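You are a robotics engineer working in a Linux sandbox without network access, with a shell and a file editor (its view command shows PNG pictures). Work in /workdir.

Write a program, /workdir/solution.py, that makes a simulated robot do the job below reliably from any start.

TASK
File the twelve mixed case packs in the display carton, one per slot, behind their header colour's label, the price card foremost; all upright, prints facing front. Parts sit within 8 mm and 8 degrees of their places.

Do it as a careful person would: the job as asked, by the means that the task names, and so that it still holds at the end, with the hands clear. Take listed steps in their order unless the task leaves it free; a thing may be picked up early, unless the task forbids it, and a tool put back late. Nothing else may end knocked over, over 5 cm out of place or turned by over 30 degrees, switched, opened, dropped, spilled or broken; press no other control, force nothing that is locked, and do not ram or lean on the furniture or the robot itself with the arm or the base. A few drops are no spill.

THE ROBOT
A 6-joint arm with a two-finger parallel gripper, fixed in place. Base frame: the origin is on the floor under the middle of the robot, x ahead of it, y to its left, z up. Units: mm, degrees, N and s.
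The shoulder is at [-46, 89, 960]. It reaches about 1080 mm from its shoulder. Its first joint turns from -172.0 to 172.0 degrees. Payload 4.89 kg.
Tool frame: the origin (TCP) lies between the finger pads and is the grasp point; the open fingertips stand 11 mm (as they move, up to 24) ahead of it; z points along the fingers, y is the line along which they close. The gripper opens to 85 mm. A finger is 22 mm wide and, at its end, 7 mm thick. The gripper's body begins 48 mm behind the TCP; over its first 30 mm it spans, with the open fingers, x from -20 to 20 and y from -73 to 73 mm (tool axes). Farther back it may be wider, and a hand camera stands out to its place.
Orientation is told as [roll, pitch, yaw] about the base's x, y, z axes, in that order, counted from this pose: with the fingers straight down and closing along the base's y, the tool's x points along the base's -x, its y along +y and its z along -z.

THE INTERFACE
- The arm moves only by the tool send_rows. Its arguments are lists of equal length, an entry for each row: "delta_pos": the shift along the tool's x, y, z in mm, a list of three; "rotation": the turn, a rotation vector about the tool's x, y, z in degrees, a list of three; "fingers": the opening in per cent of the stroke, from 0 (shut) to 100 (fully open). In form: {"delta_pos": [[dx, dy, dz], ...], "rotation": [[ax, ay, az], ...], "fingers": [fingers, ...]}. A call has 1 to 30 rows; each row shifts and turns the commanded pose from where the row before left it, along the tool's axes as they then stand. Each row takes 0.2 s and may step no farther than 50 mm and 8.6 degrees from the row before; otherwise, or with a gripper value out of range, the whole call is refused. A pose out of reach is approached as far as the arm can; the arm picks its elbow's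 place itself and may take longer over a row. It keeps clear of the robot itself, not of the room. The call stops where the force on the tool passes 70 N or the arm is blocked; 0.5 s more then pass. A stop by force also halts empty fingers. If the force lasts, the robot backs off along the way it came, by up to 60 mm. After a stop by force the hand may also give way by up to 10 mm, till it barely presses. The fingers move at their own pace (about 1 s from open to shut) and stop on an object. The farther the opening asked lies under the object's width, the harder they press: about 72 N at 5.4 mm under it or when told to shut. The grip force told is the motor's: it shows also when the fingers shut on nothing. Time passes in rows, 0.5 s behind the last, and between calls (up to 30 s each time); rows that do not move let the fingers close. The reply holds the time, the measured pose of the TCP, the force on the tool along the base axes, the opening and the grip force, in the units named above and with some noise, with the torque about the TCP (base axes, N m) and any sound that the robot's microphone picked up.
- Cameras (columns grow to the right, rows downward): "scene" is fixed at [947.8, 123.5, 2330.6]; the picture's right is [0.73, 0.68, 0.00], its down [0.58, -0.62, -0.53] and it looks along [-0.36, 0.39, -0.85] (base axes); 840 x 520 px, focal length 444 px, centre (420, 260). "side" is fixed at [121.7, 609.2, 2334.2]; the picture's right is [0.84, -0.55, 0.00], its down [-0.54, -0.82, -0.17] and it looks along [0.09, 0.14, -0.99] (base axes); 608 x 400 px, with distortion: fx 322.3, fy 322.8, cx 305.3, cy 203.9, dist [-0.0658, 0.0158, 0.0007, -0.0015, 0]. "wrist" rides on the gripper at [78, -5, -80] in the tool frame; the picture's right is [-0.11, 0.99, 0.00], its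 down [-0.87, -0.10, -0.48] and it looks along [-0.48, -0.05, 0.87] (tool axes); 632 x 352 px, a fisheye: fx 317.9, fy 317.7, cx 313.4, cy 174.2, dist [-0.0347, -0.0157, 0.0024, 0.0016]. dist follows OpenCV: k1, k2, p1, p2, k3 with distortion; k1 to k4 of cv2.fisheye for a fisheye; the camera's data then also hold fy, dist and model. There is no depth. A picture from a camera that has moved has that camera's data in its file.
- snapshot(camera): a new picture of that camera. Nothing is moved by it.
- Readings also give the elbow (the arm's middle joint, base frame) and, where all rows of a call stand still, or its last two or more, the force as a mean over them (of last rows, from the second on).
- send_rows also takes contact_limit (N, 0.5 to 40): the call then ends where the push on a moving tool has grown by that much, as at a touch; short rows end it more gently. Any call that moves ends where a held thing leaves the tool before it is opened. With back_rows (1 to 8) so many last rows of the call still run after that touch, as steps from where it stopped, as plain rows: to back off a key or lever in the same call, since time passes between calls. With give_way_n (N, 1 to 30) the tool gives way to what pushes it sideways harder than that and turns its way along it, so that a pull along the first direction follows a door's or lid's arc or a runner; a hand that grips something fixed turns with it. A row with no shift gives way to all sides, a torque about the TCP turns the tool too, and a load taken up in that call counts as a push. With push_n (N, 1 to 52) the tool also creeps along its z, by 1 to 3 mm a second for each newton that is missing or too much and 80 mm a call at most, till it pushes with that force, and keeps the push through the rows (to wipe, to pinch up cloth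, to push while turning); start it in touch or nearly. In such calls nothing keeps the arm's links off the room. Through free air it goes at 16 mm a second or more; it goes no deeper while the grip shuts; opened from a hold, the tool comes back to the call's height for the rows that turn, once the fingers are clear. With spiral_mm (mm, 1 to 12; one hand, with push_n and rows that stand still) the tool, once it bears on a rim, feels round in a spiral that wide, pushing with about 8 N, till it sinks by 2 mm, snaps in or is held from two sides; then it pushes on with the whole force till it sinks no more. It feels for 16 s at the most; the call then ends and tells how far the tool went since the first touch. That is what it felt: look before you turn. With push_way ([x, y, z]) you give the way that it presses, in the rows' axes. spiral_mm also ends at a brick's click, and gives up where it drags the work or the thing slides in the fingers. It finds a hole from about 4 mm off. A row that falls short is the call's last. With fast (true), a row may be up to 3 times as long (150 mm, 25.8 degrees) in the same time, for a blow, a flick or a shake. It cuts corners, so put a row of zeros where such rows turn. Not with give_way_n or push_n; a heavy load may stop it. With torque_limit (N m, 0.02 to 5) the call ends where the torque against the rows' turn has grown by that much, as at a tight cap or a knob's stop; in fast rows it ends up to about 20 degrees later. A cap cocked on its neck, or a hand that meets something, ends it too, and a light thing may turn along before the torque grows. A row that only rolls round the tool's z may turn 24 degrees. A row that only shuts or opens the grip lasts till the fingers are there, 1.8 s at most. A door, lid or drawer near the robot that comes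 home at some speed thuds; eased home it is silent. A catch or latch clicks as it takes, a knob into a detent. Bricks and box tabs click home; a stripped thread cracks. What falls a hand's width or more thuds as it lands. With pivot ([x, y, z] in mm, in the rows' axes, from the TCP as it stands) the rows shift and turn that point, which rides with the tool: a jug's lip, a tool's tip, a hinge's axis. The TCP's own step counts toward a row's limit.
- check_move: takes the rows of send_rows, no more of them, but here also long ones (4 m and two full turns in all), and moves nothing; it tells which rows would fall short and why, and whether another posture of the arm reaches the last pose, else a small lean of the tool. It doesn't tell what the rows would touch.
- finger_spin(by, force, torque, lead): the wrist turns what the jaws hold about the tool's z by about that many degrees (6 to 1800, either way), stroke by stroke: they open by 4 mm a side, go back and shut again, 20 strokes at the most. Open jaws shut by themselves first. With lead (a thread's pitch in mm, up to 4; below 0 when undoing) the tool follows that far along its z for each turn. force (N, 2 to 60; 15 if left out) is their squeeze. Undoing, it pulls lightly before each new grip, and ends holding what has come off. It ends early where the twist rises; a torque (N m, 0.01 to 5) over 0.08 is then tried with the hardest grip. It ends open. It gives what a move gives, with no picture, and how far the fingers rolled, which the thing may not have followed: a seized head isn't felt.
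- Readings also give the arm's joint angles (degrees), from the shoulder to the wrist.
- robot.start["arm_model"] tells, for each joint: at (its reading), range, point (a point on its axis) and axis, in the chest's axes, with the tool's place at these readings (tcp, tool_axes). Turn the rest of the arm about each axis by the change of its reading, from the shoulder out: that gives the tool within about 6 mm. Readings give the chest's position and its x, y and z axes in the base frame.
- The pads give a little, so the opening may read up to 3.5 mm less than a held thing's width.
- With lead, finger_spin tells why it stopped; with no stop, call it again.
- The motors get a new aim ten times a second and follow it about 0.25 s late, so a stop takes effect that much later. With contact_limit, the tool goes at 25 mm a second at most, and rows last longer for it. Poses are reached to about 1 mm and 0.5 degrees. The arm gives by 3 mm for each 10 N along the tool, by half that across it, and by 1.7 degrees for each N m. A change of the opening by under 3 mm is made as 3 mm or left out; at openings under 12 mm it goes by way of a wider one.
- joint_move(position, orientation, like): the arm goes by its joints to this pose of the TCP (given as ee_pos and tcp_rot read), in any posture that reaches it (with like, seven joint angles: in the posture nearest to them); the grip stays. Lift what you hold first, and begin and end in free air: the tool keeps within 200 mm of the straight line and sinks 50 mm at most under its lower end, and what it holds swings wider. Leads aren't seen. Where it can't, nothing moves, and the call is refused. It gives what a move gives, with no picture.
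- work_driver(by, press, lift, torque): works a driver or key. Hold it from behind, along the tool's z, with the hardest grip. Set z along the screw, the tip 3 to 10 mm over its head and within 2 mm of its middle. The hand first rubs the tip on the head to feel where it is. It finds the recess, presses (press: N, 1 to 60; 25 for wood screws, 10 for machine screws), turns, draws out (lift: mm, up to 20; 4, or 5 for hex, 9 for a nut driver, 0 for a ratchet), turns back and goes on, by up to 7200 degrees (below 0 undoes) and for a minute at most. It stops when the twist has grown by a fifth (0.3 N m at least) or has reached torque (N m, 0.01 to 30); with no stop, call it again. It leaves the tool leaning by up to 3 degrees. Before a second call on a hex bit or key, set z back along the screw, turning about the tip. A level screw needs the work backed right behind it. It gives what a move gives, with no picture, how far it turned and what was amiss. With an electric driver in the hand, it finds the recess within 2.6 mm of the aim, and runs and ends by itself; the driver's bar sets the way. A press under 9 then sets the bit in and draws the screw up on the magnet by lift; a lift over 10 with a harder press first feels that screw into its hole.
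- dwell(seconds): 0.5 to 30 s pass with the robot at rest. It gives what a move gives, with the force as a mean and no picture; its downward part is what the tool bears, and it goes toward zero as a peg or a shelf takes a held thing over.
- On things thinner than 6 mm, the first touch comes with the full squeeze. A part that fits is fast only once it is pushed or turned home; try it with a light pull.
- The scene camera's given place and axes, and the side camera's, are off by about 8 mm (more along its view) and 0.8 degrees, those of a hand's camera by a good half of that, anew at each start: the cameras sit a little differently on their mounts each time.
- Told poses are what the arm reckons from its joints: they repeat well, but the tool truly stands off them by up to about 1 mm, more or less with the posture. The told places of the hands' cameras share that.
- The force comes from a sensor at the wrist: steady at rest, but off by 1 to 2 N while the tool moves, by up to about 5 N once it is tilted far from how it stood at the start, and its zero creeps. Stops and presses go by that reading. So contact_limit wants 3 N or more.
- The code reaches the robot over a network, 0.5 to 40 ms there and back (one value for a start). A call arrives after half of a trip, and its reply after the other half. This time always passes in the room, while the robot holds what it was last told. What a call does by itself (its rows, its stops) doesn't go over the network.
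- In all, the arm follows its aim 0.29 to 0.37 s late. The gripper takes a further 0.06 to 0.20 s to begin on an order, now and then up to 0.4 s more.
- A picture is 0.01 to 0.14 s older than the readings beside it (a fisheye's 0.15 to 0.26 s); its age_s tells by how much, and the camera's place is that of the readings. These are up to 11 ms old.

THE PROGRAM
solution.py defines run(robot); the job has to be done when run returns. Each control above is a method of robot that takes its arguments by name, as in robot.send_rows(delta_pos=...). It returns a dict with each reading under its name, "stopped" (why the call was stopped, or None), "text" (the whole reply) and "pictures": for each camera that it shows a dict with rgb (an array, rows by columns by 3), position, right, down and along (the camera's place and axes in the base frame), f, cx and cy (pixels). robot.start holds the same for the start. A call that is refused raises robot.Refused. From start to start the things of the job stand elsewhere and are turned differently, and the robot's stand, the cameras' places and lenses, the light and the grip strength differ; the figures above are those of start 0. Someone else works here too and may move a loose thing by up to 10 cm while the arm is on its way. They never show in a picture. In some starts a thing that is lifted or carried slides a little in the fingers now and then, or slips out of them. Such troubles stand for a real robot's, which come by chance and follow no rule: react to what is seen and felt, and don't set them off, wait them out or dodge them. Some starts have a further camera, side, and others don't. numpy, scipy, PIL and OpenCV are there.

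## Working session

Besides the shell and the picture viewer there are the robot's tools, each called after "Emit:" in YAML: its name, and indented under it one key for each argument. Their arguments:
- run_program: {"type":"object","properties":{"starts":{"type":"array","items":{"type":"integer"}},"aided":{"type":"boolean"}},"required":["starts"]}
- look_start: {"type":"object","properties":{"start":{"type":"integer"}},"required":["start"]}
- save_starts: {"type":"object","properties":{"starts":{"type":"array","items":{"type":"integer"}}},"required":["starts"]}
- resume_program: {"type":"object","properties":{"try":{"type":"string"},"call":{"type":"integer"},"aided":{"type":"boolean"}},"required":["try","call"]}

Start 0 reads:
time: 0.0
ee_pos: [230.7, 412.5, 1046.0]
tcp_rot: [0.0, 0.0, 0.0]
wrist_force: [0.0, 0.0, 0.0]
ft_torque: [0.0, 0.0, 0.0]
grip_width: 85.2
grasp_force: 0.1
joint angles: [50.1, -7.4, 0.0, 111.2, 103.8, 90.0, 50.1]
elbow: [19.0, -38.1, 1381.2]
chest position: [-0.1, -0.2, 960.0]
chest axes: [[1.0, 0.0, 0.0], [0.0, 1.0, 0.0], [0.0, 0.0, 1.0]]
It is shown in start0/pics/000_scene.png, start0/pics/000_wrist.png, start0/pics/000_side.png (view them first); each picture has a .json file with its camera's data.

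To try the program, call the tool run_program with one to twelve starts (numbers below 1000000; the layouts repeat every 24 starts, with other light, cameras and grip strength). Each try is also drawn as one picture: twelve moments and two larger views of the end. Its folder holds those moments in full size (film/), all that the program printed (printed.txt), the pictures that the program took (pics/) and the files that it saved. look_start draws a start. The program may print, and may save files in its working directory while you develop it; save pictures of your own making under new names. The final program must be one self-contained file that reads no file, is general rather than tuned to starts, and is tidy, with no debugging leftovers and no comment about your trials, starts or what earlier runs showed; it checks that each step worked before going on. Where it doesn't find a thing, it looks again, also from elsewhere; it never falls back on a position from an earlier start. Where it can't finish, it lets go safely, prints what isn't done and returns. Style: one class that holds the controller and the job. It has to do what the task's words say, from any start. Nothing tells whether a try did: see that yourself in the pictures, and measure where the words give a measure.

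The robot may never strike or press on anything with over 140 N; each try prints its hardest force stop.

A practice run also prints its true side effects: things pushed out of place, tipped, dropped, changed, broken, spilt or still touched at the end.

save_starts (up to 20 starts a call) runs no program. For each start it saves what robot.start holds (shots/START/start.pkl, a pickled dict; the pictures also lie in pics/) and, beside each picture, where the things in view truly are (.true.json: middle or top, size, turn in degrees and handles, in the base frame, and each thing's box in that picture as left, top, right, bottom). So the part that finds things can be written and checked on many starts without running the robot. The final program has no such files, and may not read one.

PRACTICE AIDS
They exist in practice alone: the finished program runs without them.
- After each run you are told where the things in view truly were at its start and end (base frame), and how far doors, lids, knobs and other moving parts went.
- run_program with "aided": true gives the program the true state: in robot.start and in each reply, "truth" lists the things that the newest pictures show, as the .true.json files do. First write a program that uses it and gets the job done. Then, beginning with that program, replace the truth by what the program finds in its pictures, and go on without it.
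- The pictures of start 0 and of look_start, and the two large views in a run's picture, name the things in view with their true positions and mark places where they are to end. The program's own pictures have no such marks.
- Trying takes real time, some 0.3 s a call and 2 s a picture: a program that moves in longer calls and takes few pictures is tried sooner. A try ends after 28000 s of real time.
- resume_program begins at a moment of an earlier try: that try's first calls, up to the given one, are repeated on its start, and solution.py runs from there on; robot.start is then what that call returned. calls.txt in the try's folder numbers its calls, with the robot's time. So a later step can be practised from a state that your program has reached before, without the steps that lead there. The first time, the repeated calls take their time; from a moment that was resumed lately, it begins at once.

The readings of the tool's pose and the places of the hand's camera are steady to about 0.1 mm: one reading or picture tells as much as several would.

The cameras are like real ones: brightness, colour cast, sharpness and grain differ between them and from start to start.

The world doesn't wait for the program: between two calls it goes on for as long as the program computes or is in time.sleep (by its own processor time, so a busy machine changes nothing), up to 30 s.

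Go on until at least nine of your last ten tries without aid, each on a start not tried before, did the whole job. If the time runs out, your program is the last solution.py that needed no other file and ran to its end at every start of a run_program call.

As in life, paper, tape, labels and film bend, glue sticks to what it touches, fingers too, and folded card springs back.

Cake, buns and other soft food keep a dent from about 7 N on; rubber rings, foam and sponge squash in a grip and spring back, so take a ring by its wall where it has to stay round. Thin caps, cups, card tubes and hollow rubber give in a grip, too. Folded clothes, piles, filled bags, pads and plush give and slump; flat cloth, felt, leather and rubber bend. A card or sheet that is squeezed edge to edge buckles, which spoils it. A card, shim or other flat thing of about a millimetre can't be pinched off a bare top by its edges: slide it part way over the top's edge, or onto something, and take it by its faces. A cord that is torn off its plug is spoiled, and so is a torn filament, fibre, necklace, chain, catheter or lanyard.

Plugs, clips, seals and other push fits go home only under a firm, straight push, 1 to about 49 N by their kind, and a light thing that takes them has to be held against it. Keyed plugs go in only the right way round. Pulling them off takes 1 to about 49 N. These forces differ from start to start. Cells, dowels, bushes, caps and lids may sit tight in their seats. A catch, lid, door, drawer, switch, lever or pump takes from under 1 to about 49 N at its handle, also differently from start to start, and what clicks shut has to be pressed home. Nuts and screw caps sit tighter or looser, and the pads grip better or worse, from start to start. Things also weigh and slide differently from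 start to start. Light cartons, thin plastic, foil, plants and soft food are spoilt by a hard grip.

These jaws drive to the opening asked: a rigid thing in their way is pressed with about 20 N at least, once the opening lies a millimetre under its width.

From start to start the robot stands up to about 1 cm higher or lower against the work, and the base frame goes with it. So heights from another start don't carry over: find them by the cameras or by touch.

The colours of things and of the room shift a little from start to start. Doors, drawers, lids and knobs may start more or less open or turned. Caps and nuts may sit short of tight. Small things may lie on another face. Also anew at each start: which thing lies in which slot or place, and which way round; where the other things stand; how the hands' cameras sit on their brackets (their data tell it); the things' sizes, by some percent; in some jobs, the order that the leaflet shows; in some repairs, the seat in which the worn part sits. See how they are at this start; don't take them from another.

```bash
cd /workdir && ls -laR . | head -50 && for f in start0/pics/*.json; do echo $f; cat $f; echo; done; nproc; free -g; python3 -V; pip list 2>/dev/null
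```

```text
.:
total 16
drwxr-xr-x  4 agent agent 4096 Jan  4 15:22 .
drwxr-xr-x 22 root  root  4096 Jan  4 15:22 ..
drwxr-xr-x  2 agent agent 4096 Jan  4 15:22 pics
drwxr-xr-x  3 agent agent 4096 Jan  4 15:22 start0

./pics:
total 8
drwxr-xr-x 2 agent agent 4096 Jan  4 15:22 .
drwxr-xr-x 4 agent agent 4096 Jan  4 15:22 ..

./start0:
total 12
drwxr-xr-x 3 agent agent 4096 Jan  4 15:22 .
drwxr-xr-x 4 agent agent 4096 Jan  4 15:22 ..
drwxr-xr-x 2 agent agent 4096 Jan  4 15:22 pics

./start0/pics:
total 1584
drwxr-xr-x 2 agent agent   4096 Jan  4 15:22 .
drwxr-xr-x 3 agent agent   4096 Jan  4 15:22 ..
-rw-r--r-- 1 agent agent    191 Jan  1  1970 000_scene.json
-rw-r--r-- 1 agent agent 830062 Jan  1  1970 000_scene.png
-rw-r--r-- 1 agent agent    274 Jan  1  1970 000_side.json
-rw-r--r-- 1 agent agent 386480 Jan  1  1970 000_side.png
-rw-r--r-- 1 agent agent    273 Jan  1  1970 000_wrist.json
-rw-r--r-- 1 agent agent 377915 Jan  1  1970 000_wrist.png
start0/pics/000_scene.json
{"position": [947.8, 123.5, 2330.6], "right": [0.7292, 0.6843, 0.0], "down": [0.58, -0.6181, -0.5307], "along": [-0.3631, 0.387, -0.8476], "f": 444.1, "cx": 420.0, "cy": 260.0, "age_s": 0.04}
start0/pics/000_side.json
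{"position": [121.7, 609.2, 2334.2], "right": [0.8358, -0.549, 0.0], "down": [-0.5414, -0.8243, -0.1657], "along": [0.0909, 0.1385, -0.9862], "f": 322.3, "cx": 305.3, "cy": 203.9, "fy": 322.8, "dist": [-0.0658, 0.0158, 0.0007, -0.0015, 0], "model": "radial", "age_s": 0.038}
start0/pics/000_wrist.json
{"position": [152.6, 406.9, 1126.1], "right": [0.1104, 0.9938, 0.0012], "down": [0.8696, -0.0972, 0.484], "along": [0.4811, -0.0523, -0.8751], "f": 317.9, "cx": 313.4, "cy": 174.2, "fy": 317.7, "dist": [-0.0347, -0.0157, 0.0024, 0.0016], "model": "fisheye", "age_s": 0.187}
2
               total        used        free      shared  buff/cache   available
Mem:               3           0           3           0           0           3
Swap:              0           0           0
Python 3.13.15
```

View /workdir/start0/pics/000_scene.png

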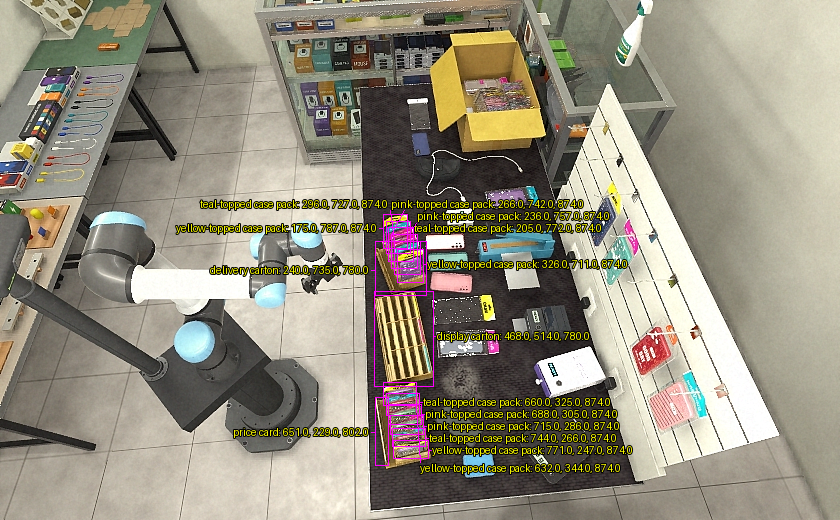

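View /workdir/start0/pics/000_wrist.png

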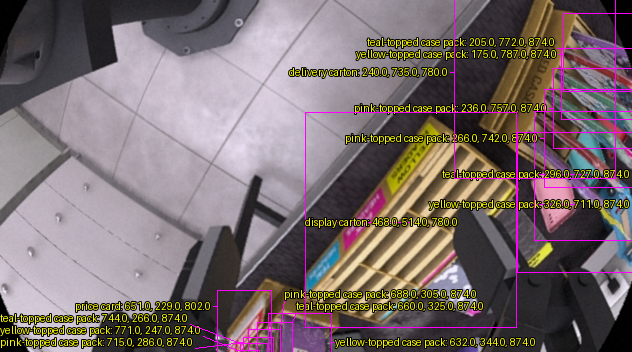

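View /workdir/start0/pics/000_side.png

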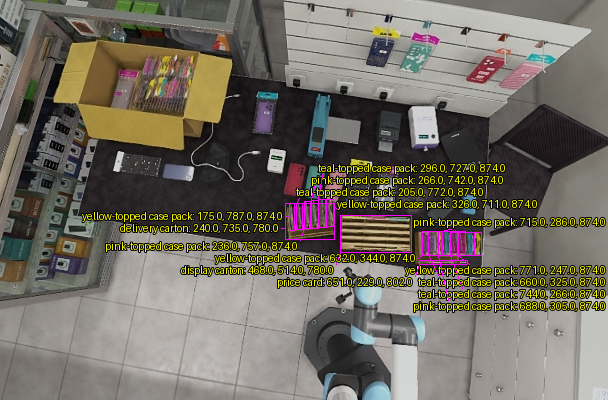

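Emit:
save_starts:
  starts: [0,1,2,3,4,5,6,7,8,9,10,11]

```text
shots/0: start.pkl, pics/000_scene.true.json, pics/000_wrist.true.json, pics/000_side.true.json
shots/1: start.pkl, pics/000_scene.true.json, pics/000_wrist.true.json, pics/000_side.true.json
shots/2: start.pkl, pics/000_scene.true.json, pics/000_wrist.true.json, pics/000_side.true.json
shots/3: start.pkl, pics/000_scene.true.json, pics/000_wrist.true.json, pics/000_side.true.json
shots/4: start.pkl, pics/000_scene.true.json, pics/000_wrist.true.json, pics/000_side.true.json
shots/5: start.pkl, pics/000_scene.true.json, pics/000_wrist.true.json, pics/000_side.true.json
shots/6: start.pkl, pics/000_scene.true.json, pics/000_wrist.true.json, pics/000_side.true.json
shots/7: start.pkl, pics/000_scene.true.json, pics/000_wrist.true.json, pics/000_side.true.json
shots/8: start.pkl, pics/000_scene.true.json, pics/000_wrist.true.json, pics/000_side.true.json
shots/9: start.pkl, pics/000_scene.true.json, pics/000_wrist.true.json, pics/000_side.true.json
shots/10: start.pkl, pics/000_scene.true.json, pics/000_wrist.true.json, pics/000_side.true.json
shots/11: start.pkl, pics/000_scene.true.json, pics/000_wrist.true.json, pics/000_side.true.json
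```

Emit:
look_start:
  start: 1

```text
time: 0.0
ee_pos: [240.6, 490.1, 1065.9]
tcp_rot: [0.0, -0.1, -0.1]
wrist_force: [0.0, 0.0, 0.0]
ft_torque: [0.0, 0.0, 0.0]
grip_width: 85.1
grasp_force: 0.1
joint angles: [54.9, 2.7, 0.0, 98.6, 101.3, 90.1, 55.0]
elbow: [66.1, 21.0, 1384.9]
chest position: [0.1, 0.1, 959.9]
chest axes: [[1.0, 0.0, 0.0], [0.0, 1.0, 0.0], [0.0, 0.0, 1.0]]
pictures: runs/002_start1/pics/000_scene.png, runs/002_start1/pics/000_wrist.png, runs/002_start1/pics/000_side.png
```

Emit:
save_starts:
  starts: [12,13,14,15,16,17,18,19,20,21,22,23]

```text
shots/12: start.pkl, pics/000_scene.true.json, pics/000_wrist.true.json, pics/000_side.true.json
shots/13: start.pkl, pics/000_scene.true.json, pics/000_wrist.true.json, pics/000_side.true.json
shots/14: start.pkl, pics/000_scene.true.json, pics/000_wrist.true.json, pics/000_side.true.json
shots/15: start.pkl, pics/000_scene.true.json, pics/000_wrist.true.json, pics/000_side.true.json
shots/16: start.pkl, pics/000_scene.true.json, pics/000_wrist.true.json, pics/000_side.true.json
shots/17: start.pkl, pics/000_scene.true.json, pics/000_wrist.true.json, pics/000_side.true.json
shots/18: start.pkl, pics/000_scene.true.json, pics/000_wrist.true.json, pics/000_side.true.json
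shots/19: start.pkl, pics/000_scene.true.json, pics/000_wrist.true.json, pics/000_side.true.json
shots/20: start.pkl, pics/000_scene.true.json, pics/000_wrist.true.json, pics/000_side.true.json
shots/21: start.pkl, pics/000_scene.true.json, pics/000_wrist.true.json, pics/000_side.true.json
shots/22: start.pkl, pics/000_scene.true.json, pics/000_wrist.true.json, pics/000_side.true.json
shots/23: start.pkl, pics/000_scene.true.json, pics/000_wrist.true.json, pics/000_side.true.json
```

```bash
cd /workdir && cat shots/0/pics/000_scene.true.json; echo; python3 -c "
import pickle
s=pickle.load(open('shots/0/start.pkl','rb'))
for k,v in s.items():
    if k=='pictures':
        for c,p in v.items(): print(c,{a:(b if a!='rgb' else b.shape) for a,b in p.items()})
    else: print(k,v)
import cv2,scipy,numpy
print(cv2.__version__,scipy.__version__,numpy.__version__)
"; python3 -c "import matplotlib"; python3 -c "import torch"; python3 -c "import sklearn"; which gcc g++
```

```text
{"time_s": 0.0, "things": [{"name": "yellow-topped case pack", "centre": [175.0, 787.0, 874.0], "size": [102.0, 12.0, 234.0], "yaw": 63.0, "tilt": 1, "foot_top_z": [757.0, 991.0], "box": [383, 214, 407, 248]}, {"name": "teal-topped case pack", "centre": [205.0, 772.0, 874.0], "size": [102.0, 12.0, 234.0], "yaw": 63.0, "tilt": 1, "foot_top_z": [757.0, 991.0], "box": [386, 221, 410, 253]}, {"name": "pink-topped case pack", "centre": [236.0, 757.0, 874.0], "size": [102.0, 12.0, 234.0], "yaw": 63.0, "tilt": 1, "foot_top_z": [757.0, 991.0], "box": [388, 227, 413, 261]}, {"name": "pink-topped case pack", "centre": [266.0, 742.0, 874.0], "size": [102.0, 12.0, 234.0], "yaw": 63.0, "tilt": 1, "foot_top_z": [757.0, 991.0], "box": [391, 234, 417, 268]}, {"name": "yellow-topped case pack", "centre": [326.0, 711.0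, 874.0], "size": [102.0, 12.0, 234.0], "yaw": 63.0, "tilt": 1, "foot_top_z": [757.0, 991.0], "box": [397, 249, 423, 282]}, {"name": "teal-topped case pack", "centre": [296.0, 727.0, 874.0], "size": [102.0, 12.0, 234.0], "yaw": 63.0, "tilt": 1, "foot_top_z": [757.0, 991.0], "box": [394, 241, 420, 274]}, {"name": "pink-topped case pack", "centre": [715.0, 286.0, 874.0], "size": [102.0, 12.0, 234.0], "yaw": -125.0, "tilt": 1, "foot_top_z": [757.0, 991.0], "box": [390, 415, 423, 434]}, {"name": "yellow-topped case pack", "centre": [771.0, 247.0, 874.0], "size": [102.0, 12.0, 234.0], "yaw": -125.0, "tilt": 2, "foot_top_z": [757.0, 991.0], "box": [393, 440, 428, 458]}, {"name": "teal-topped case pack", "centre": [660.0, 325.0, 874.0], "size": [102.0, 12.0, 234.0], "yaw": -125.0, "tilt": 1, "foot_top_z": [757.0, 991.0], "box": [386, 393, 419, 415]}, {"name": "yellow-topped case pack", "centre": [632.0, 344.0, 874.0], "size": [102.0, 12.0, 234.0], "yaw": -125.0, "tilt": 1, "foot_top_z": [757.0, 991.0], "box": [383, 382, 416, 405]}, {"name": "teal-topped case pack", "centre": [744.0, 266.0, 874.0], "size": [102.0, 12.0, 234.0], "yaw": -125.0, "tilt": 2, "foot_top_z": [757.0, 991.0], "box": [392, 428, 425, 446]}, {"name": "pink-topped case pack", "centre": [688.0, 305.0, 874.0], "size": [102.0, 12.0, 234.0], "yaw": -125.0, "tilt": 1, "foot_top_z": [757.0, 991.0], "box": [388, 404, 421, 424]}, {"name": "price card", "centre": [651.0, 229.0, 802.0], "size": [199.0, 3.0, 90.0], "yaw": -35.0, "tilt": 0, "foot_top_z": [757.0, 847.0], "box": [375, 397, 388, 465]}, {"name": "display carton", "centre": [468.0, 514.0, 780.0], "size": [328.0, 159.0, 57.0], "yaw": -36.0, "tilt": 0, "foot_top_z": [752.0, 809.0], "box": [374, 291, 433, 386]}, {"name": "delivery carton", "centre": [240.0, 735.0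, 780.0], "size": [219.0, 147.0, 57.0], "yaw": -27.0, "tilt": 0, "foot_top_z": [752.0, 809.0], "box": [375, 241, 426, 295]}]}
stopped None
text time: 0.0
ee_pos: [230.7, 412.5, 1046.0]
tcp_rot: [0.0, 0.0, 0.0]
wrist_force: [0.0, 0.0, 0.0]
ft_torque: [0.0, 0.0, 0.0]
grip_width: 85.2
grasp_force: 0.1
joint angles: [50.1, -7.4, 0.0, 111.2, 103.8, 90.0, 50.1]
elbow: [19.0, -38.1, 1381.2]
chest position: [-0.1, -0.2, 960.0]
chest axes: [[1.0, 0.0, 0.0], [0.0, 1.0, 0.0], [0.0, 0.0, 1.0]]
time 0.0
ee_pos [230.7, 412.5, 1046.0]
tcp_rot [0.0, 0.0, 0.0]
wrist_force [0.0, 0.0, 0.0]
ft_torque [0.0, 0.0, 0.0]
grip_width 85.2
grasp_force 0.1
joint angles [50.1, -7.4, 0.0, 111.2, 103.8, 90.0, 50.1]
elbow [19.0, -38.1, 1381.2]
chest position [-0.1, -0.2, 960.0]
chest axes [[1.0, 0.0, 0.0], [0.0, 1.0, 0.0], [0.0, 0.0, 1.0]]
scene {'position': array([ 947.8,  123.5, 2330.6]), 'right': array([0.7292, 0.6843, 0.    ]), 'down': array([ 0.58  , -0.6181, -0.5307]), 'along': array([-0.3631,  0.387 , -0.8476]), 'f': 444.1, 'cx': 420.0, 'cy': 260.0, 'age_s': 0.04, 'rgb': (520, 840, 3)}
wrist {'position': array([ 152.6,  406.9, 1126.1]), 'right': array([0.1104, 0.9938, 0.0012]), 'down': array([ 0.8696, -0.0972,  0.484 ]), 'along': array([ 0.4811, -0.0523, -0.8751]), 'f': 317.9, 'cx': 313.4, 'cy': 174.2, 'fy': 317.7, 'dist': array([-0.0347, -0.0157,  0.0024,  0.0016]), 'model': 'fisheye', 'age_s': 0.187, 'rgb': (352, 632, 3)}
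side {'position': array([ 121.7,  609.2, 2334.2]), 'right': array([ 0.8358, -0.549 ,  0.    ]), 'down': array([-0.5414, -0.8243, -0.1657]), 'along': array([ 0.0909,  0.1385, -0.9862]), 'f': 322.3, 'cx': 305.3, 'cy': 203.9, 'fy': 322.8, 'dist': array([-0.0658,  0.0158,  0.0007, -0.0015,  0.    ]), 'model': 'radial', 'age_s': 0.038, 'rgb': (400, 608, 3)}
arm_model {'at': [50.06, -7.41, 0.0, 111.19, 103.77, 90.0, 50.05], 'range': [[-170.0, 170.0], [-95.0, 112.0], [0.0, 0.0], [2.0, 164.0], [-66.0, 273.0], [-170.0, 170.0], [-175.0, 175.0]], 'point': [[60.0, 0.0, 0.0], [-45.8, 88.6, 0.0], [-45.8, 88.6, 0.0], [19.5, -37.5, 421.5], [263.9, 254.4, 328.1], [166.5, 335.9, 328.1], [230.7, 412.6, 228.1]], 'axis': [[0.0, 0.0, 1.0], [-0.7667, 0.642, 0.0], [0.0, 0.0, 0.0], [-0.7667, 0.642, 0.0], [0.7667, -0.642, 0.0], [-0.642, -0.7667, 0.0002], [-0.0002, -0.0001, -1.0]], 'slides': [False, False, False, False, False, False, False], 'tcp': [230.7, 412.5, 86.0], 'tool_axes': [[-1.0, -0.0001, 0.0002], [-0.0001, 1.0, -0.0001], [-0.0002, -0.0001, -1.0]]}
4.12.0 1.16.1 2.3.5Traceback (most recent call last):
  File "<string>", line 1, in <module>
    import matplotlib
ModuleNotFoundError: No module named 'matplotlib'
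Traceback (most recent call last):
  File "<string>", line 1, in <module>
    import torch
ModuleNotFoundError: No module named 'torch'
Traceback (most recent call last):
  File "<string>", line 1, in <module>
    import sklearn
ModuleNotFoundError: No module named 'sklearn'
which: no gcc in (/usr/local/sbin:/usr/local/bin:/usr/sbin:/usr/bin:/sbin:/bin)
which: no g++ in (/usr/local/sbin:/usr/local/bin:/usr/sbin:/usr/bin:/sbin:/bin)
```

View /workdir/runs/002_start1/pics/000_scene.png

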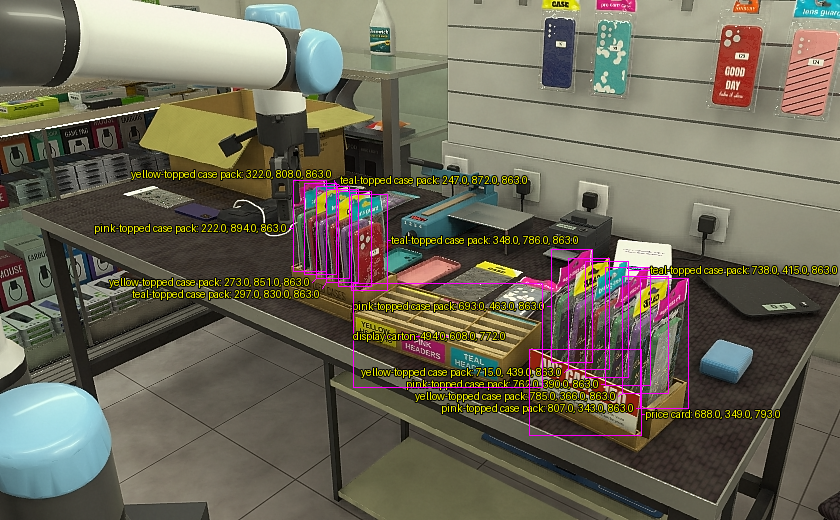

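View /workdir/runs/002_start1/pics/000_wrist.png

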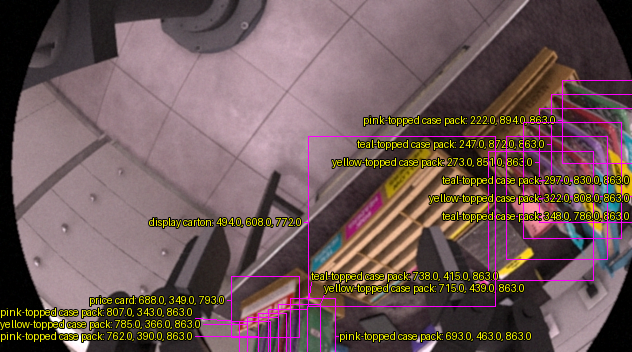

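```bash
cd /workdir && mkdir -p tmp && cat > tab.py <<'E'
import pickle,json,numpy as np,cv2,glob
for i in range(24):
    s=pickle.load(open(f'shots/{i}/start.pkl','rb'))
    T={}
    for f in glob.glob(f'shots/{i}/pics/*.true.json'):
        for t in json.load(open(f))['things']:
            T[(t['name'],tuple(t['centre']))]=t
    p=s['pictures']['scene']
    print('==',i,s['ee_pos'],s['tcp_rot'],s['joint angles'],'scene',p['position'],p['f'],p['rgb'].shape,list(s['pictures']), s['pictures']['wrist']['f'],s['pictures']['wrist']['rgb'].shape, s['pictures']['wrist'].get('model'))
    for k,t in sorted(T.items(),key=lambda kv:(('pack' not in kv[0][0]),kv[0][1][0])):
        if i<3 or 'pack' not in k[0]: print('   ',t['name'],t['centre'],t['size'],t['yaw'],t['tilt'],t['foot_top_z'])
    pk=[t for k,t in sorted(T.items(),key=lambda kv:kv[0][1][0]-kv[0][1][1]) if 'pack' in k[0]]
    print('    packs',' '.join(f"{t['name'][0]}{t['yaw']:.0f}/{t['tilt']}" for t in pk),pk[0]['size'],pk[0]['foot_top_z'],pk[0]['centre'],pk[-1]['centre'])
E
python3 tab.py
cat > mont.py <<'E'
import pickle,numpy as np,cv2
for g in range(4):
    ims=[]
    for i in range(g*6,g*6+6):
        s=pickle.load(open(f'shots/{i}/start.pkl','rb'))
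        im=cv2.resize(s['pictures']['scene']['rgb'][:,:,::-1],(840,520)).copy()
        cv2.putText(im,str(i),(10,30),0,1,(0,0,255),2)
        ims.append(im)
    cv2.imwrite(f'tmp/scene{g}.png',np.vstack([np.hstack(ims[k:k+2]) for k in (0,2,4)]))
E
python3 mont.py
```

```text
== 0 [230.7, 412.5, 1046.0] [0.0, 0.0, 0.0] [50.1, -7.4, 0.0, 111.2, 103.8, 90.0, 50.1] scene [ 947.8  123.5 2330.6] 444.1 (520, 840, 3) ['scene', 'wrist', 'side'] 317.9 (352, 632, 3) fisheye
    yellow-topped case pack [175.0, 787.0, 874.0] [102.0, 12.0, 234.0] 63.0 1 [757.0, 991.0]
    teal-topped case pack [205.0, 772.0, 874.0] [102.0, 12.0, 234.0] 63.0 1 [757.0, 991.0]
    pink-topped case pack [236.0, 757.0, 874.0] [102.0, 12.0, 234.0] 63.0 1 [757.0, 991.0]
    pink-topped case pack [266.0, 742.0, 874.0] [102.0, 12.0, 234.0] 63.0 1 [757.0, 991.0]
    teal-topped case pack [296.0, 727.0, 874.0] [102.0, 12.0, 234.0] 63.0 1 [757.0, 991.0]
    yellow-topped case pack [326.0, 711.0, 874.0] [102.0, 12.0, 234.0] 63.0 1 [757.0, 991.0]
    yellow-topped case pack [632.0, 344.0, 874.0] [102.0, 12.0, 234.0] -125.0 1 [757.0, 991.0]
    teal-topped case pack [660.0, 325.0, 874.0] [102.0, 12.0, 234.0] -125.0 1 [757.0, 991.0]
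    pink-topped case pack [688.0, 305.0, 874.0] [102.0, 12.0, 234.0] -125.0 1 [757.0, 991.0]
    pink-topped case pack [715.0, 286.0, 874.0] [102.0, 12.0, 234.0] -125.0 1 [757.0, 991.0]
    teal-topped case pack [744.0, 266.0, 874.0] [102.0, 12.0, 234.0] -125.0 2 [757.0, 991.0]
    yellow-topped case pack [771.0, 247.0, 874.0] [102.0, 12.0, 234.0] -125.0 2 [757.0, 991.0]
    delivery carton [240.0, 735.0, 780.0] [219.0, 147.0, 57.0] -27.0 0 [752.0, 809.0]
    display carton [468.0, 514.0, 780.0] [328.0, 159.0, 57.0] -36.0 0 [752.0, 809.0]
    price card [651.0, 229.0, 802.0] [199.0, 3.0, 90.0] -35.0 0 [757.0, 847.0]
    packs y63/1 t63/1 p63/1 p63/1 t63/1 y63/1 y-125/1 t-125/1 p-125/1 p-125/1 t-125/2 y-125/2 [102.0, 12.0, 234.0] [757.0, 991.0] [175.0, 787.0, 874.0] [771.0, 247.0, 874.0]
== 1 [240.6, 490.1, 1065.9] [0.0, -0.1, -0.1] [54.9, 2.7, 0.0, 98.6, 101.3, 90.1, 55.0] scene [ 411.2 -597.  1441. ] 714.3 (520, 840, 3) ['scene', 'wrist', 'side'] 287.9 (352, 632, 3) fisheye
    pink-topped case pack [222.0, 894.0, 863.0] [100.0, 12.0, 229.0] 49.0 2 [749.0, 978.0]
    teal-topped case pack [247.0, 872.0, 863.0] [100.0, 12.0, 229.0] 49.0 2 [749.0, 978.0]
    yellow-topped case pack [273.0, 851.0, 863.0] [100.0, 12.0, 229.0] 49.0 2 [749.0, 978.0]
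    teal-topped case pack [297.0, 830.0, 863.0] [100.0, 12.0, 229.0] 49.0 3 [748.0, 978.0]
    yellow-topped case pack [322.0, 808.0, 863.0] [100.0, 12.0, 229.0] 49.0 3 [748.0, 978.0]
    teal-topped case pack [348.0, 786.0, 863.0] [100.0, 12.0, 229.0] 49.0 2 [749.0, 978.0]
    pink-topped case pack [693.0, 463.0, 863.0] [100.0, 12.0, 229.0] -137.0 2 [749.0, 978.0]
    yellow-topped case pack [715.0, 439.0, 863.0] [100.0, 12.0, 229.0] -137.0 2 [749.0, 978.0]
    teal-topped case pack [738.0, 415.0, 863.0] [100.0, 12.0, 229.0] -137.0 2 [749.0, 978.0]
    pink-topped case pack [762.0, 390.0, 863.0] [100.0, 12.0, 229.0] -137.0 3 [748.0, 978.0]
    yellow-topped case pack [785.0, 366.0, 863.0] [100.0, 12.0, 229.0] -137.0 3 [748.0, 978.0]
    pink-topped case pack [807.0, 343.0, 863.0] [100.0, 12.0, 229.0] -137.0 2 [749.0, 978.0]
    display carton [494.0, 608.0, 772.0] [322.0, 156.0, 56.0] -35.0 0 [744.0, 799.0]
    price card [688.0, 349.0, 793.0] [195.0, 3.0, 88.0] -47.0 0 [749.0, 836.0]
    packs p49/2 t49/2 y49/2 t49/3 y49/3 t49/2 p-137/2 y-137/2 t-137/2 p-137/3 y-137/3 p-137/2 [100.0, 12.0, 229.0] [749.0, 978.0] [222.0, 894.0, 863.0] [807.0, 343.0, 863.0]
== 2 [554.4, 58.1, 1080.2] [0.0, 0.0, -0.1] [-8.9, -1.0, 0.0, 100.2, 99.3, 90.0, -8.8] scene [1185.4 1551.  1950.2] 514.0 (520, 840, 3) ['scene', 'wrist', 'side'] 289.7 (352, 632, 3) fisheye
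    yellow-topped case pack [234.0, 757.0, 866.0] [96.0, 11.0, 222.0] 55.0 2 [755.0, 976.0]
    teal-topped case pack [260.0, 739.0, 866.0] [96.0, 11.0, 222.0] 55.0 2 [755.0, 976.0]
    teal-topped case pack [286.0, 720.0, 866.0] [96.0, 11.0, 222.0] 55.0 2 [755.0, 976.0]
    teal-topped case pack [313.0, 702.0, 866.0] [96.0, 11.0, 222.0] 55.0 2 [755.0, 976.0]
    pink-topped case pack [339.0, 683.0, 866.0] [96.0, 11.0, 222.0] 55.0 2 [755.0, 976.0]
    yellow-topped case pack [365.0, 665.0, 866.0] [96.0, 11.0, 222.0] 55.0 2 [755.0, 976.0]
    teal-topped case pack [678.0, 341.0, 866.0] [96.0, 11.0, 222.0] -138.0 2 [755.0, 976.0]
    pink-topped case pack [700.0, 318.0, 866.0] [96.0, 11.0, 222.0] -138.0 2 [755.0, 976.0]
    pink-topped case pack [721.0, 294.0, 866.0] [96.0, 11.0, 222.0] -138.0 2 [755.0, 976.0]
    pink-topped case pack [743.0, 270.0, 866.0] [96.0, 11.0, 222.0] -138.0 2 [755.0, 976.0]
    yellow-topped case pack [765.0, 247.0, 866.0] [96.0, 11.0, 222.0] -138.0 2 [755.0, 976.0]
    yellow-topped case pack [786.0, 223.0, 866.0] [96.0, 11.0, 222.0] -138.0 2 [755.0, 976.0]
    price card [672.0, 231.0, 797.0] [189.0, 3.0, 85.0] -48.0 0 [755.0, 840.0]
    delivery carton [718.0, 273.0, 777.0] [208.0, 140.0, 54.0] -48.0 0 [750.0, 804.0]
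    packs y55/2 t55/2 t55/2 t55/2 p55/2 y55/2 t-138/2 p-138/2 p-138/2 p-138/2 y-138/2 y-138/2 [96.0, 11.0, 222.0] [755.0, 976.0] [234.0, 757.0, 866.0] [786.0, 223.0, 866.0]
== 3 [314.6, 396.8, 1084.6] [0.0, 0.0, 0.0] [40.8, -4.9, 0.0, 103.2, 98.3, 90.0, 40.8] scene [ 309.4  524.2 2289.7] 372.7 (520, 840, 3) ['scene', 'wrist', 'side'] 293.2 (352, 632, 3) fisheye
    display carton [475.0, 570.0, 773.0] [354.0, 172.0, 61.0] -39.0 0 [742.0, 804.0]
    price card [661.0, 295.0, 796.0] [215.0, 3.0, 97.0] -37.0 0 [748.0, 844.0]
    packs t54/2 y54/2 y-126/2 p54/2 y54/2 p-126/2 t-127/2 t-127/2 p-127/2 y-127/2 t53/2 p53/2 [110.0, 13.0, 252.0] [747.0, 1000.0] [156.0, 846.0, 874.0] [785.0, 313.0, 874.0]
== 4 [312.2, 373.5, 1076.8] [0.0, 0.0, 0.1] [38.7, -7.7, 0.0, 106.8, 99.2, 90.0, 38.6] scene [ 407.9  124.2 2082.5] 412.6 (520, 840, 3) ['scene', 'wrist', 'side'] 279.1 (352, 632, 3) fisheye
    price card [818.0, 165.0, 795.0] [200.0, 3.0, 90.0] -50.0 0 [750.0, 840.0]
    packs y39/2 t39/2 p39/2 p39/2 y39/2 t39/2 p-140/2 y-140/2 t-140/2 p40/2 y40/1 t-140/2 [102.0, 12.0, 235.0] [750.0, 985.0] [496.0, 770.0, 868.0] [935.0, 156.0, 868.0]
== 5 [116.8, 455.3, 1108.0] [0.0, 0.0, 0.0] [65.9, -7.0, 0.0, 101.7, 94.6, 90.0, 65.9] scene [ 772.5 1963.6 1950.5] 516.7 (520, 840, 3) ['scene', 'wrist', 'side'] 281.6 (352, 632, 3) fisheye
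    price card [641.0, 298.0, 798.0] [215.0, 3.0, 97.0] -42.0 0 [750.0, 846.0]
    packs p45/1 t45/2 y45/2 y45/2 t45/3 p45/3 p-132/2 y-132/2 t-132/3 t-132/2 y-132/2 p-133/2 [110.0, 13.0, 252.0] [749.0, 1002.0] [151.0, 842.0, 876.0] [767.0, 306.0, 876.0]
== 6 [169.5, 456.9, 1046.2] [0.0, 0.0, 0.0] [60.0, -4.0, 0.0, 108.1, 104.1, 90.0, 60.0] scene [1223.1 1128.5 2042.5] 477.3 (520, 840, 3) ['scene', 'wrist', 'side'] 276.6 (352, 632, 3) fisheye
    price card [777.0, 339.0, 798.0] [199.0, 3.0, 90.0] -40.0 0 [753.0, 842.0]
    packs y45/2 t45/1 t45/2 y45/2 p45/2 p45/2 t-130/2 y-130/2 y-130/3 t-130/2 p-130/1 p-130/2 [101.0, 12.0, 234.0] [753.0, 987.0] [290.0, 853.0, 870.0] [898.0, 346.0, 870.0]
== 7 [467.5, -95.0, 1033.1] [0.0, 0.0, 0.0] [-31.8, -11.1, 0.0, 116.2, 105.1, 90.0, -31.8] scene [ 817.    16.7 2019.9] 362.5 (520, 840, 3) ['scene', 'wrist', 'side'] 295.6 (352, 632, 3) fisheye
    price card [748.0, 177.0, 812.0] [216.0, 3.0, 97.0] -44.0 0 [763.0, 861.0]
    packs t43/2 p43/2 y43/2 y43/2 t43/2 t43/2 p-134/2 p-134/2 y-134/2 y-134/2 p-134/2 t-134/2 [110.0, 13.0, 254.0] [763.0, 1018.0] [311.0, 779.0, 890.0] [875.0, 181.0, 890.0]
== 8 [429.8, 481.4, 1023.5] [0.0, 0.0, -0.1] [39.7, 15.6, 0.0, 89.8, 105.4, 90.0, 39.7] scene [1411.5 1524.1 2303.2] 634.1 (520, 840, 3) ['scene', 'wrist', 'side'] 289.5 (352, 632, 3) fisheye
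    delivery carton [296.0, 734.0, 786.0] [218.0, 147.0, 57.0] -36.0 0 [758.0, 814.0]
    display carton [545.0, 558.0, 786.0] [328.0, 159.0, 57.0] -39.0 0 [758.0, 814.0]
    price card [759.0, 330.0, 808.0] [199.0, 3.0, 89.0] -52.0 0 [763.0, 852.0]
    packs t54/2 y54/2 t54/2 t54/2 y54/2 y54/2 p-47/0 t-142/2 y-142/2 p-142/2 p-142/2 p-142/2 p-142/2 [101.0, 12.0, 233.0] [763.0, 996.0] [235.0, 800.0, 879.0] [879.0, 312.0, 879.0]
== 9 [222.9, 473.1, 1045.1] [0.0, 0.0, 0.0] [55.5, 0.3, 0.0, 104.1, 104.4, 90.0, 55.5] scene [1449.3  990.5 1938.5] 521.6 (520, 840, 3) ['scene', 'wrist', 'side'] 290.2 (352, 632, 3) fisheye
    delivery carton [333.0, 749.0, 780.0] [230.0, 154.0, 60.0] -50.0 0 [750.0, 810.0]
    display carton [579.0, 525.0, 780.0] [344.0, 167.0, 60.0] -50.0 0 [750.0, 810.0]
    price card [760.0, 256.0, 803.0] [209.0, 3.0, 94.0] -47.0 0 [756.0, 850.0]
    packs p40/2 t40/2 t40/2 p40/2 y40/2 y40/2 t-137/2 t-137/2 p-137/2 p-137/2 y-137/2 y-137/2 [106.0, 13.0, 245.0] [755.0, 1001.0] [293.0, 827.0, 878.0] [882.0, 254.0, 878.0]
== 10 [252.9, 473.1, 1036.1] [0.0, -0.1, 0.0] [52.6, 2.1, 0.0, 103.7, 105.9, 90.0, 52.6] scene [ 558.8  344.7 2296. ] 340.0 (520, 840, 3) ['scene', 'wrist', 'side'] 283.1 (352, 632, 3) fisheye
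    delivery carton [437.0, 602.0, 783.0] [232.0, 156.0, 60.0] -51.0 0 [753.0, 813.0]
    price card [754.0, 51.0, 806.0] [211.0, 3.0, 95.0] -50.0 0 [758.0, 853.0]
    packs y39/2 t39/2 t39/2 p39/2 y39/2 t39/2 y40/2 p40/2 y40/2 t40/2 p-140/2 p-140/2 [108.0, 13.0, 248.0] [758.0, 1007.0] [397.0, 681.0, 883.0] [882.0, 36.0, 883.0]
== 11 [559.9, 119.2, 1033.8] [-0.1, 0.0, 0.0] [-1.7, 2.7, 0.0, 103.4, 106.1, 90.1, -1.7] scene [ 528.   822.2 2348.4] 305.1 (520, 840, 3) ['scene', 'wrist', 'side'] 302.8 (352, 632, 3) fisheye
    price card [775.0, 281.0, 810.0] [204.0, 3.0, 92.0] -51.0 0 [764.0, 856.0]
    delivery carton [827.0, 324.0, 788.0] [224.0, 151.0, 58.0] -51.0 0 [759.0, 818.0]
    packs p-145/2 t35/2 y35/2 y-145/2 p35/2 t35/2 y39/2 t-141/1 y39/2 p39/2 p39/2 t-141/1 [104.0, 12.0, 240.0] [764.0, 1004.0] [336.0, 841.0, 884.0] [895.0, 271.0, 884.0]
== 12 [592.7, -44.3, 1064.6] [0.0, 0.0, 0.0] [-19.3, 4.5, 0.0, 96.9, 101.4, 90.0, -19.3] scene [ 376.7   64.  2149.8] 462.7 (520, 840, 3) ['scene', 'wrist', 'side'] 281.9 (352, 632, 3) fisheye
    price card [777.0, 244.0, 794.0] [196.0, 3.0, 88.0] -33.0 0 [750.0, 838.0]
    packs p53/2 y52/2 y53/2 y53/2 t53/2 t53/1 p-123/1 p-123/2 t-123/2 y-123/2 p-122/2 t-122/2 [100.0, 12.0, 230.0] [750.0, 980.0] [250.0, 717.0, 865.0] [895.0, 267.0, 865.0]
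== 13 [245.5, 392.8, 1122.1] [0.1, -0.1, 0.0] [46.7, -10.7, 0.0, 102.7, 92.0, 90.0, 46.7] scene [ 501.4 1993.8 2035. ] 553.2 (520, 840, 3) ['scene', 'wrist', 'side'] 283.4 (352, 632, 3) fisheye
    display carton [492.0, 482.0, 777.0] [344.0, 167.0, 59.0] -37.0 0 [747.0, 807.0]
    price card [673.0, 199.0, 799.0] [208.0, 3.0, 94.0] -39.0 0 [752.0, 846.0]
    packs p51/2 y51/2 t-129/2 t51/1 p-129/1 y51/1 p-129/2 y-129/1 t-129/2 p51/2 t-129/2 y51/2 [106.0, 13.0, 245.0] [752.0, 997.0] [202.0, 765.0, 875.0] [795.0, 214.0, 875.0]
== 14 [338.2, 430.4, 1041.5] [0.0, 0.0, 0.1] [42.0, 2.1, 0.0, 102.8, 105.0, 90.0, 41.9] scene [1371.2 1122.3 1875.5] 529.5 (520, 840, 3) ['scene', 'wrist', 'side'] 292.7 (352, 632, 3) fisheye
    display carton [463.0, 586.0, 771.0] [329.0, 160.0, 57.0] -54.0 0 [742.0, 799.0]
    price card [652.0, 329.0, 792.0] [200.0, 3.0, 90.0] -51.0 0 [747.0, 837.0]
    packs p35/2 y35/2 p35/2 p35/2 t35/2 t35/2 t-141/2 y-141/2 p-141/2 y-141/2 y-141/2 t-141/2 [102.0, 12.0, 234.0] [747.0, 982.0] [191.0, 864.0, 864.0] [772.0, 312.0, 864.0]
== 15 [401.1, 420.1, 1038.3] [0.0, 0.0, 0.0] [36.6, 6.2, 0.0, 98.9, 105.1, 90.0, 36.6] scene [1094.5  181.3 1687.4] 459.6 (520, 840, 3) ['scene', 'wrist', 'side'] 282.5 (352, 632, 3) fisheye
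    display carton [437.0, 578.0, 770.0] [325.0, 158.0, 56.0] -50.0 0 [742.0, 798.0]
    price card [647.0, 351.0, 791.0] [197.0, 3.0, 89.0] -43.0 0 [747.0, 836.0]
    delivery carton [692.0, 399.0, 770.0] [217.0, 146.0, 56.0] -43.0 0 [742.0, 798.0]
    packs y55/1 t55/1 y55/1 t55/1 t55/1 p55/1 y-133/1 p-133/1 p-133/1 t-133/1 p-133/2 y-133/1 [101.0, 12.0, 232.0] [747.0, 979.0] [155.0, 864.0, 863.0] [767.0, 352.0, 863.0]
== 16 [447.5, 291.4, 1086.9] [0.0, -0.1, -0.1] [20.9, -3.0, 0.0, 101.2, 98.2, 90.1, 21.0] scene [ 358.  -425.2 1169.4] 604.8 (520, 840, 3) ['scene', 'wrist', 'side'] 282.7 (352, 632, 3) fisheye
    display carton [557.0, 467.0, 776.0] [305.0, 148.0, 53.0] -57.0 0 [749.0, 802.0]
    price card [778.0, 233.0, 796.0] [185.0, 3.0, 83.0] -46.0 0 [754.0, 837.0]
    packs y43/2 y-137/2 p43/2 t43/2 t43/2 y43/3 t-136/2 t-136/2 p44/3 p44/2 p-136/2 y44/3 [94.0, 11.0, 218.0] [754.0, 972.0] [288.0, 764.0, 863.0] [886.0, 234.0, 863.0]
== 17 [526.0, 194.4, 1074.5] [0.0, 0.0, 0.1] [7.3, 0.1, 0.0, 100.0, 100.1, 90.0, 7.2] scene [1691.7 1064.7 2079.7] 676.5 (520, 840, 3) ['scene', 'wrist', 'side'] 289.2 (352, 632, 3) fisheye
    display carton [515.0, 515.0, 778.0] [336.0, 163.0, 58.0] -36.0 0 [749.0, 807.0]
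    price card [690.0, 238.0, 800.0] [204.0, 3.0, 92.0] -46.0 0 [754.0, 846.0]
    delivery carton [738.0, 285.0, 778.0] [224.0, 151.0, 58.0] -45.0 0 [749.0, 807.0]
    packs y40/2 t40/2 t40/2 p40/2 p-140/2 y40/2 y44/2 t-136/2 y44/2 p44/2 t-135/2 p-136/2 [104.0, 12.0, 239.0] [754.0, 993.0] [227.0, 805.0, 874.0] [809.0, 239.0, 874.0]
== 18 [425.7, 309.2, 1092.6] [0.0, 0.0, 0.0] [24.0, -4.0, 0.0, 101.2, 97.3, 90.0, 24.0] scene [1762.4 1007.7 1930.7] 680.6 (520, 840, 3) ['scene', 'wrist', 'side'] 299.4 (352, 632, 3) fisheye
    display carton [503.0, 527.0, 772.0] [306.0, 148.0, 53.0] -33.0 0 [745.0, 798.0]
    price card [686.0, 275.0, 792.0] [185.0, 3.0, 83.0] -42.0 0 [750.0, 833.0]
    delivery carton [727.0, 321.0, 772.0] [204.0, 137.0, 53.0] -42.0 0 [745.0, 798.0]
    packs t30/2 p30/1 y30/1 y30/1 t30/1 p30/2 p-132/1 t-132/2 t-132/2 y-132/2 y-132/2 p-132/2 [94.0, 11.0, 218.0] [750.0, 968.0] [230.0, 834.0, 859.0] [794.0, 283.0, 859.0]
== 19 [544.0, 123.9, 1064.0] [0.0, 0.0, -0.1] [-1.2, -0.3, 0.0, 101.9, 101.6, 90.0, -1.1] scene [1403.9  794.  1980.1] 557.2 (520, 840, 3) ['scene', 'wrist', 'side'] 291.9 (352, 632, 3) fisheye
    display carton [602.0, 398.0, 772.0] [318.0, 154.0, 55.0] -47.0 0 [744.0, 799.0]
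    price card [807.0, 138.0, 792.0] [192.0, 3.0, 87.0] -53.0 0 [749.0, 836.0]
    delivery carton [858.0, 176.0, 772.0] [212.0, 142.0, 55.0] -53.0 0 [744.0, 799.0]
    packs t38/2 p-142/2 p38/2 p38/2 p-142/2 t38/2 y37/1 y-143/2 y-143/2 t-143/2 t-143/2 y37/2 [98.0, 12.0, 226.0] [749.0, 975.0] [385.0, 719.0, 862.0] [919.0, 124.0, 862.0]
== 20 [74.8, 570.9, 1094.8] [0.0, 0.0, -0.1] [74.9, 8.8, 0.0, 87.5, 96.3, 89.9, 75.0] scene [1494.4 1155.3 2303.8] 656.7 (520, 840, 3) ['scene', 'wrist', 'side'] 298.0 (352, 632, 3) fisheye
    price card [765.0, 249.0, 804.0] [215.0, 3.0, 97.0] -42.0 0 [756.0, 852.0]
    packs y49/2 t49/2 p49/2 p49/2 y49/2 t49/1 t-132/2 y-132/2 p-132/2 t-132/1 y-132/1 p-132/1 [110.0, 13.0, 252.0] [755.0, 1008.0] [311.0, 816.0, 882.0] [895.0, 252.0, 882.0]
== 21 [356.3, 274.8, 1047.7] [0.0, 0.1, 0.0] [23.5, -13.8, 0.0, 116.0, 102.1, 90.0, 23.5] scene [1194.5  510.7 1898.2] 514.3 (520, 840, 3) ['scene', 'wrist', 'side'] 308.8 (352, 632, 3) fisheye
    display carton [454.0, 512.0, 777.0] [324.0, 157.0, 56.0] -47.0 0 [749.0, 805.0]
    price card [657.0, 274.0, 798.0] [196.0, 3.0, 88.0] -39.0 0 [754.0, 842.0]
    delivery carton [698.0, 324.0, 777.0] [216.0, 145.0, 56.0] -39.0 0 [749.0, 805.0]
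    packs t-147/2 y-147/2 p33/2 t-147/2 t33/2 p-147/2 y51/2 p51/2 y-129/2 t51/2 p-129/2 y51/2 [100.0, 12.0, 231.0] [754.0, 985.0] [190.0, 789.0, 869.0] [772.0, 287.0, 869.0]
== 22 [569.1, 284.6, 1076.7] [0.0, -0.1, 0.0] [15.9, 10.9, 0.0, 87.8, 98.7, 90.0, 15.9] scene [ 486.1 2112.  1928.9] 573.7 (520, 840, 3) ['scene', 'wrist', 'side'] 291.3 (352, 632, 3) fisheye
    display carton [489.0, 539.0, 780.0] [322.0, 156.0, 56.0] -47.0 0 [752.0, 808.0]
    price card [690.0, 251.0, 801.0] [195.0, 3.0, 88.0] -26.0 0 [757.0, 845.0]
    delivery carton [718.0, 309.0, 780.0] [215.0, 145.0, 56.0] -26.0 0 [752.0, 808.0]
    packs p36/2 p36/2 y36/2 t36/2 t36/2 y36/2 t-116/2 y-116/2 y-116/2 p-116/2 p-116/2 t-116/2 [100.0, 12.0, 229.0] [757.0, 986.0] [239.0, 818.0, 871.0] [797.0, 290.0, 871.0]
== 23 [560.5, -1.3, 1044.2] [0.0, 0.0, -0.1] [-15.7, 0.4, 0.0, 104.2, 104.6, 90.0, -15.6] scene [ 460.1 -238.1 2258.9] 593.4 (520, 840, 3) ['scene', 'wrist', 'side'] 278.2 (352, 632, 3) fisheye
    price card [823.0, 254.0, 790.0] [195.0, 3.0, 88.0] -61.0 0 [746.0, 834.0]
    packs t57/2 y57/2 p57/2 y57/2 y57/2 t57/2 p-151/2 t-151/2 t-151/2 p-151/2 y-151/1 p-151/1 [99.0, 12.0, 229.0] [746.0, 975.0] [364.0, 792.0, 860.0] [933.0, 224.0, 860.0]
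```

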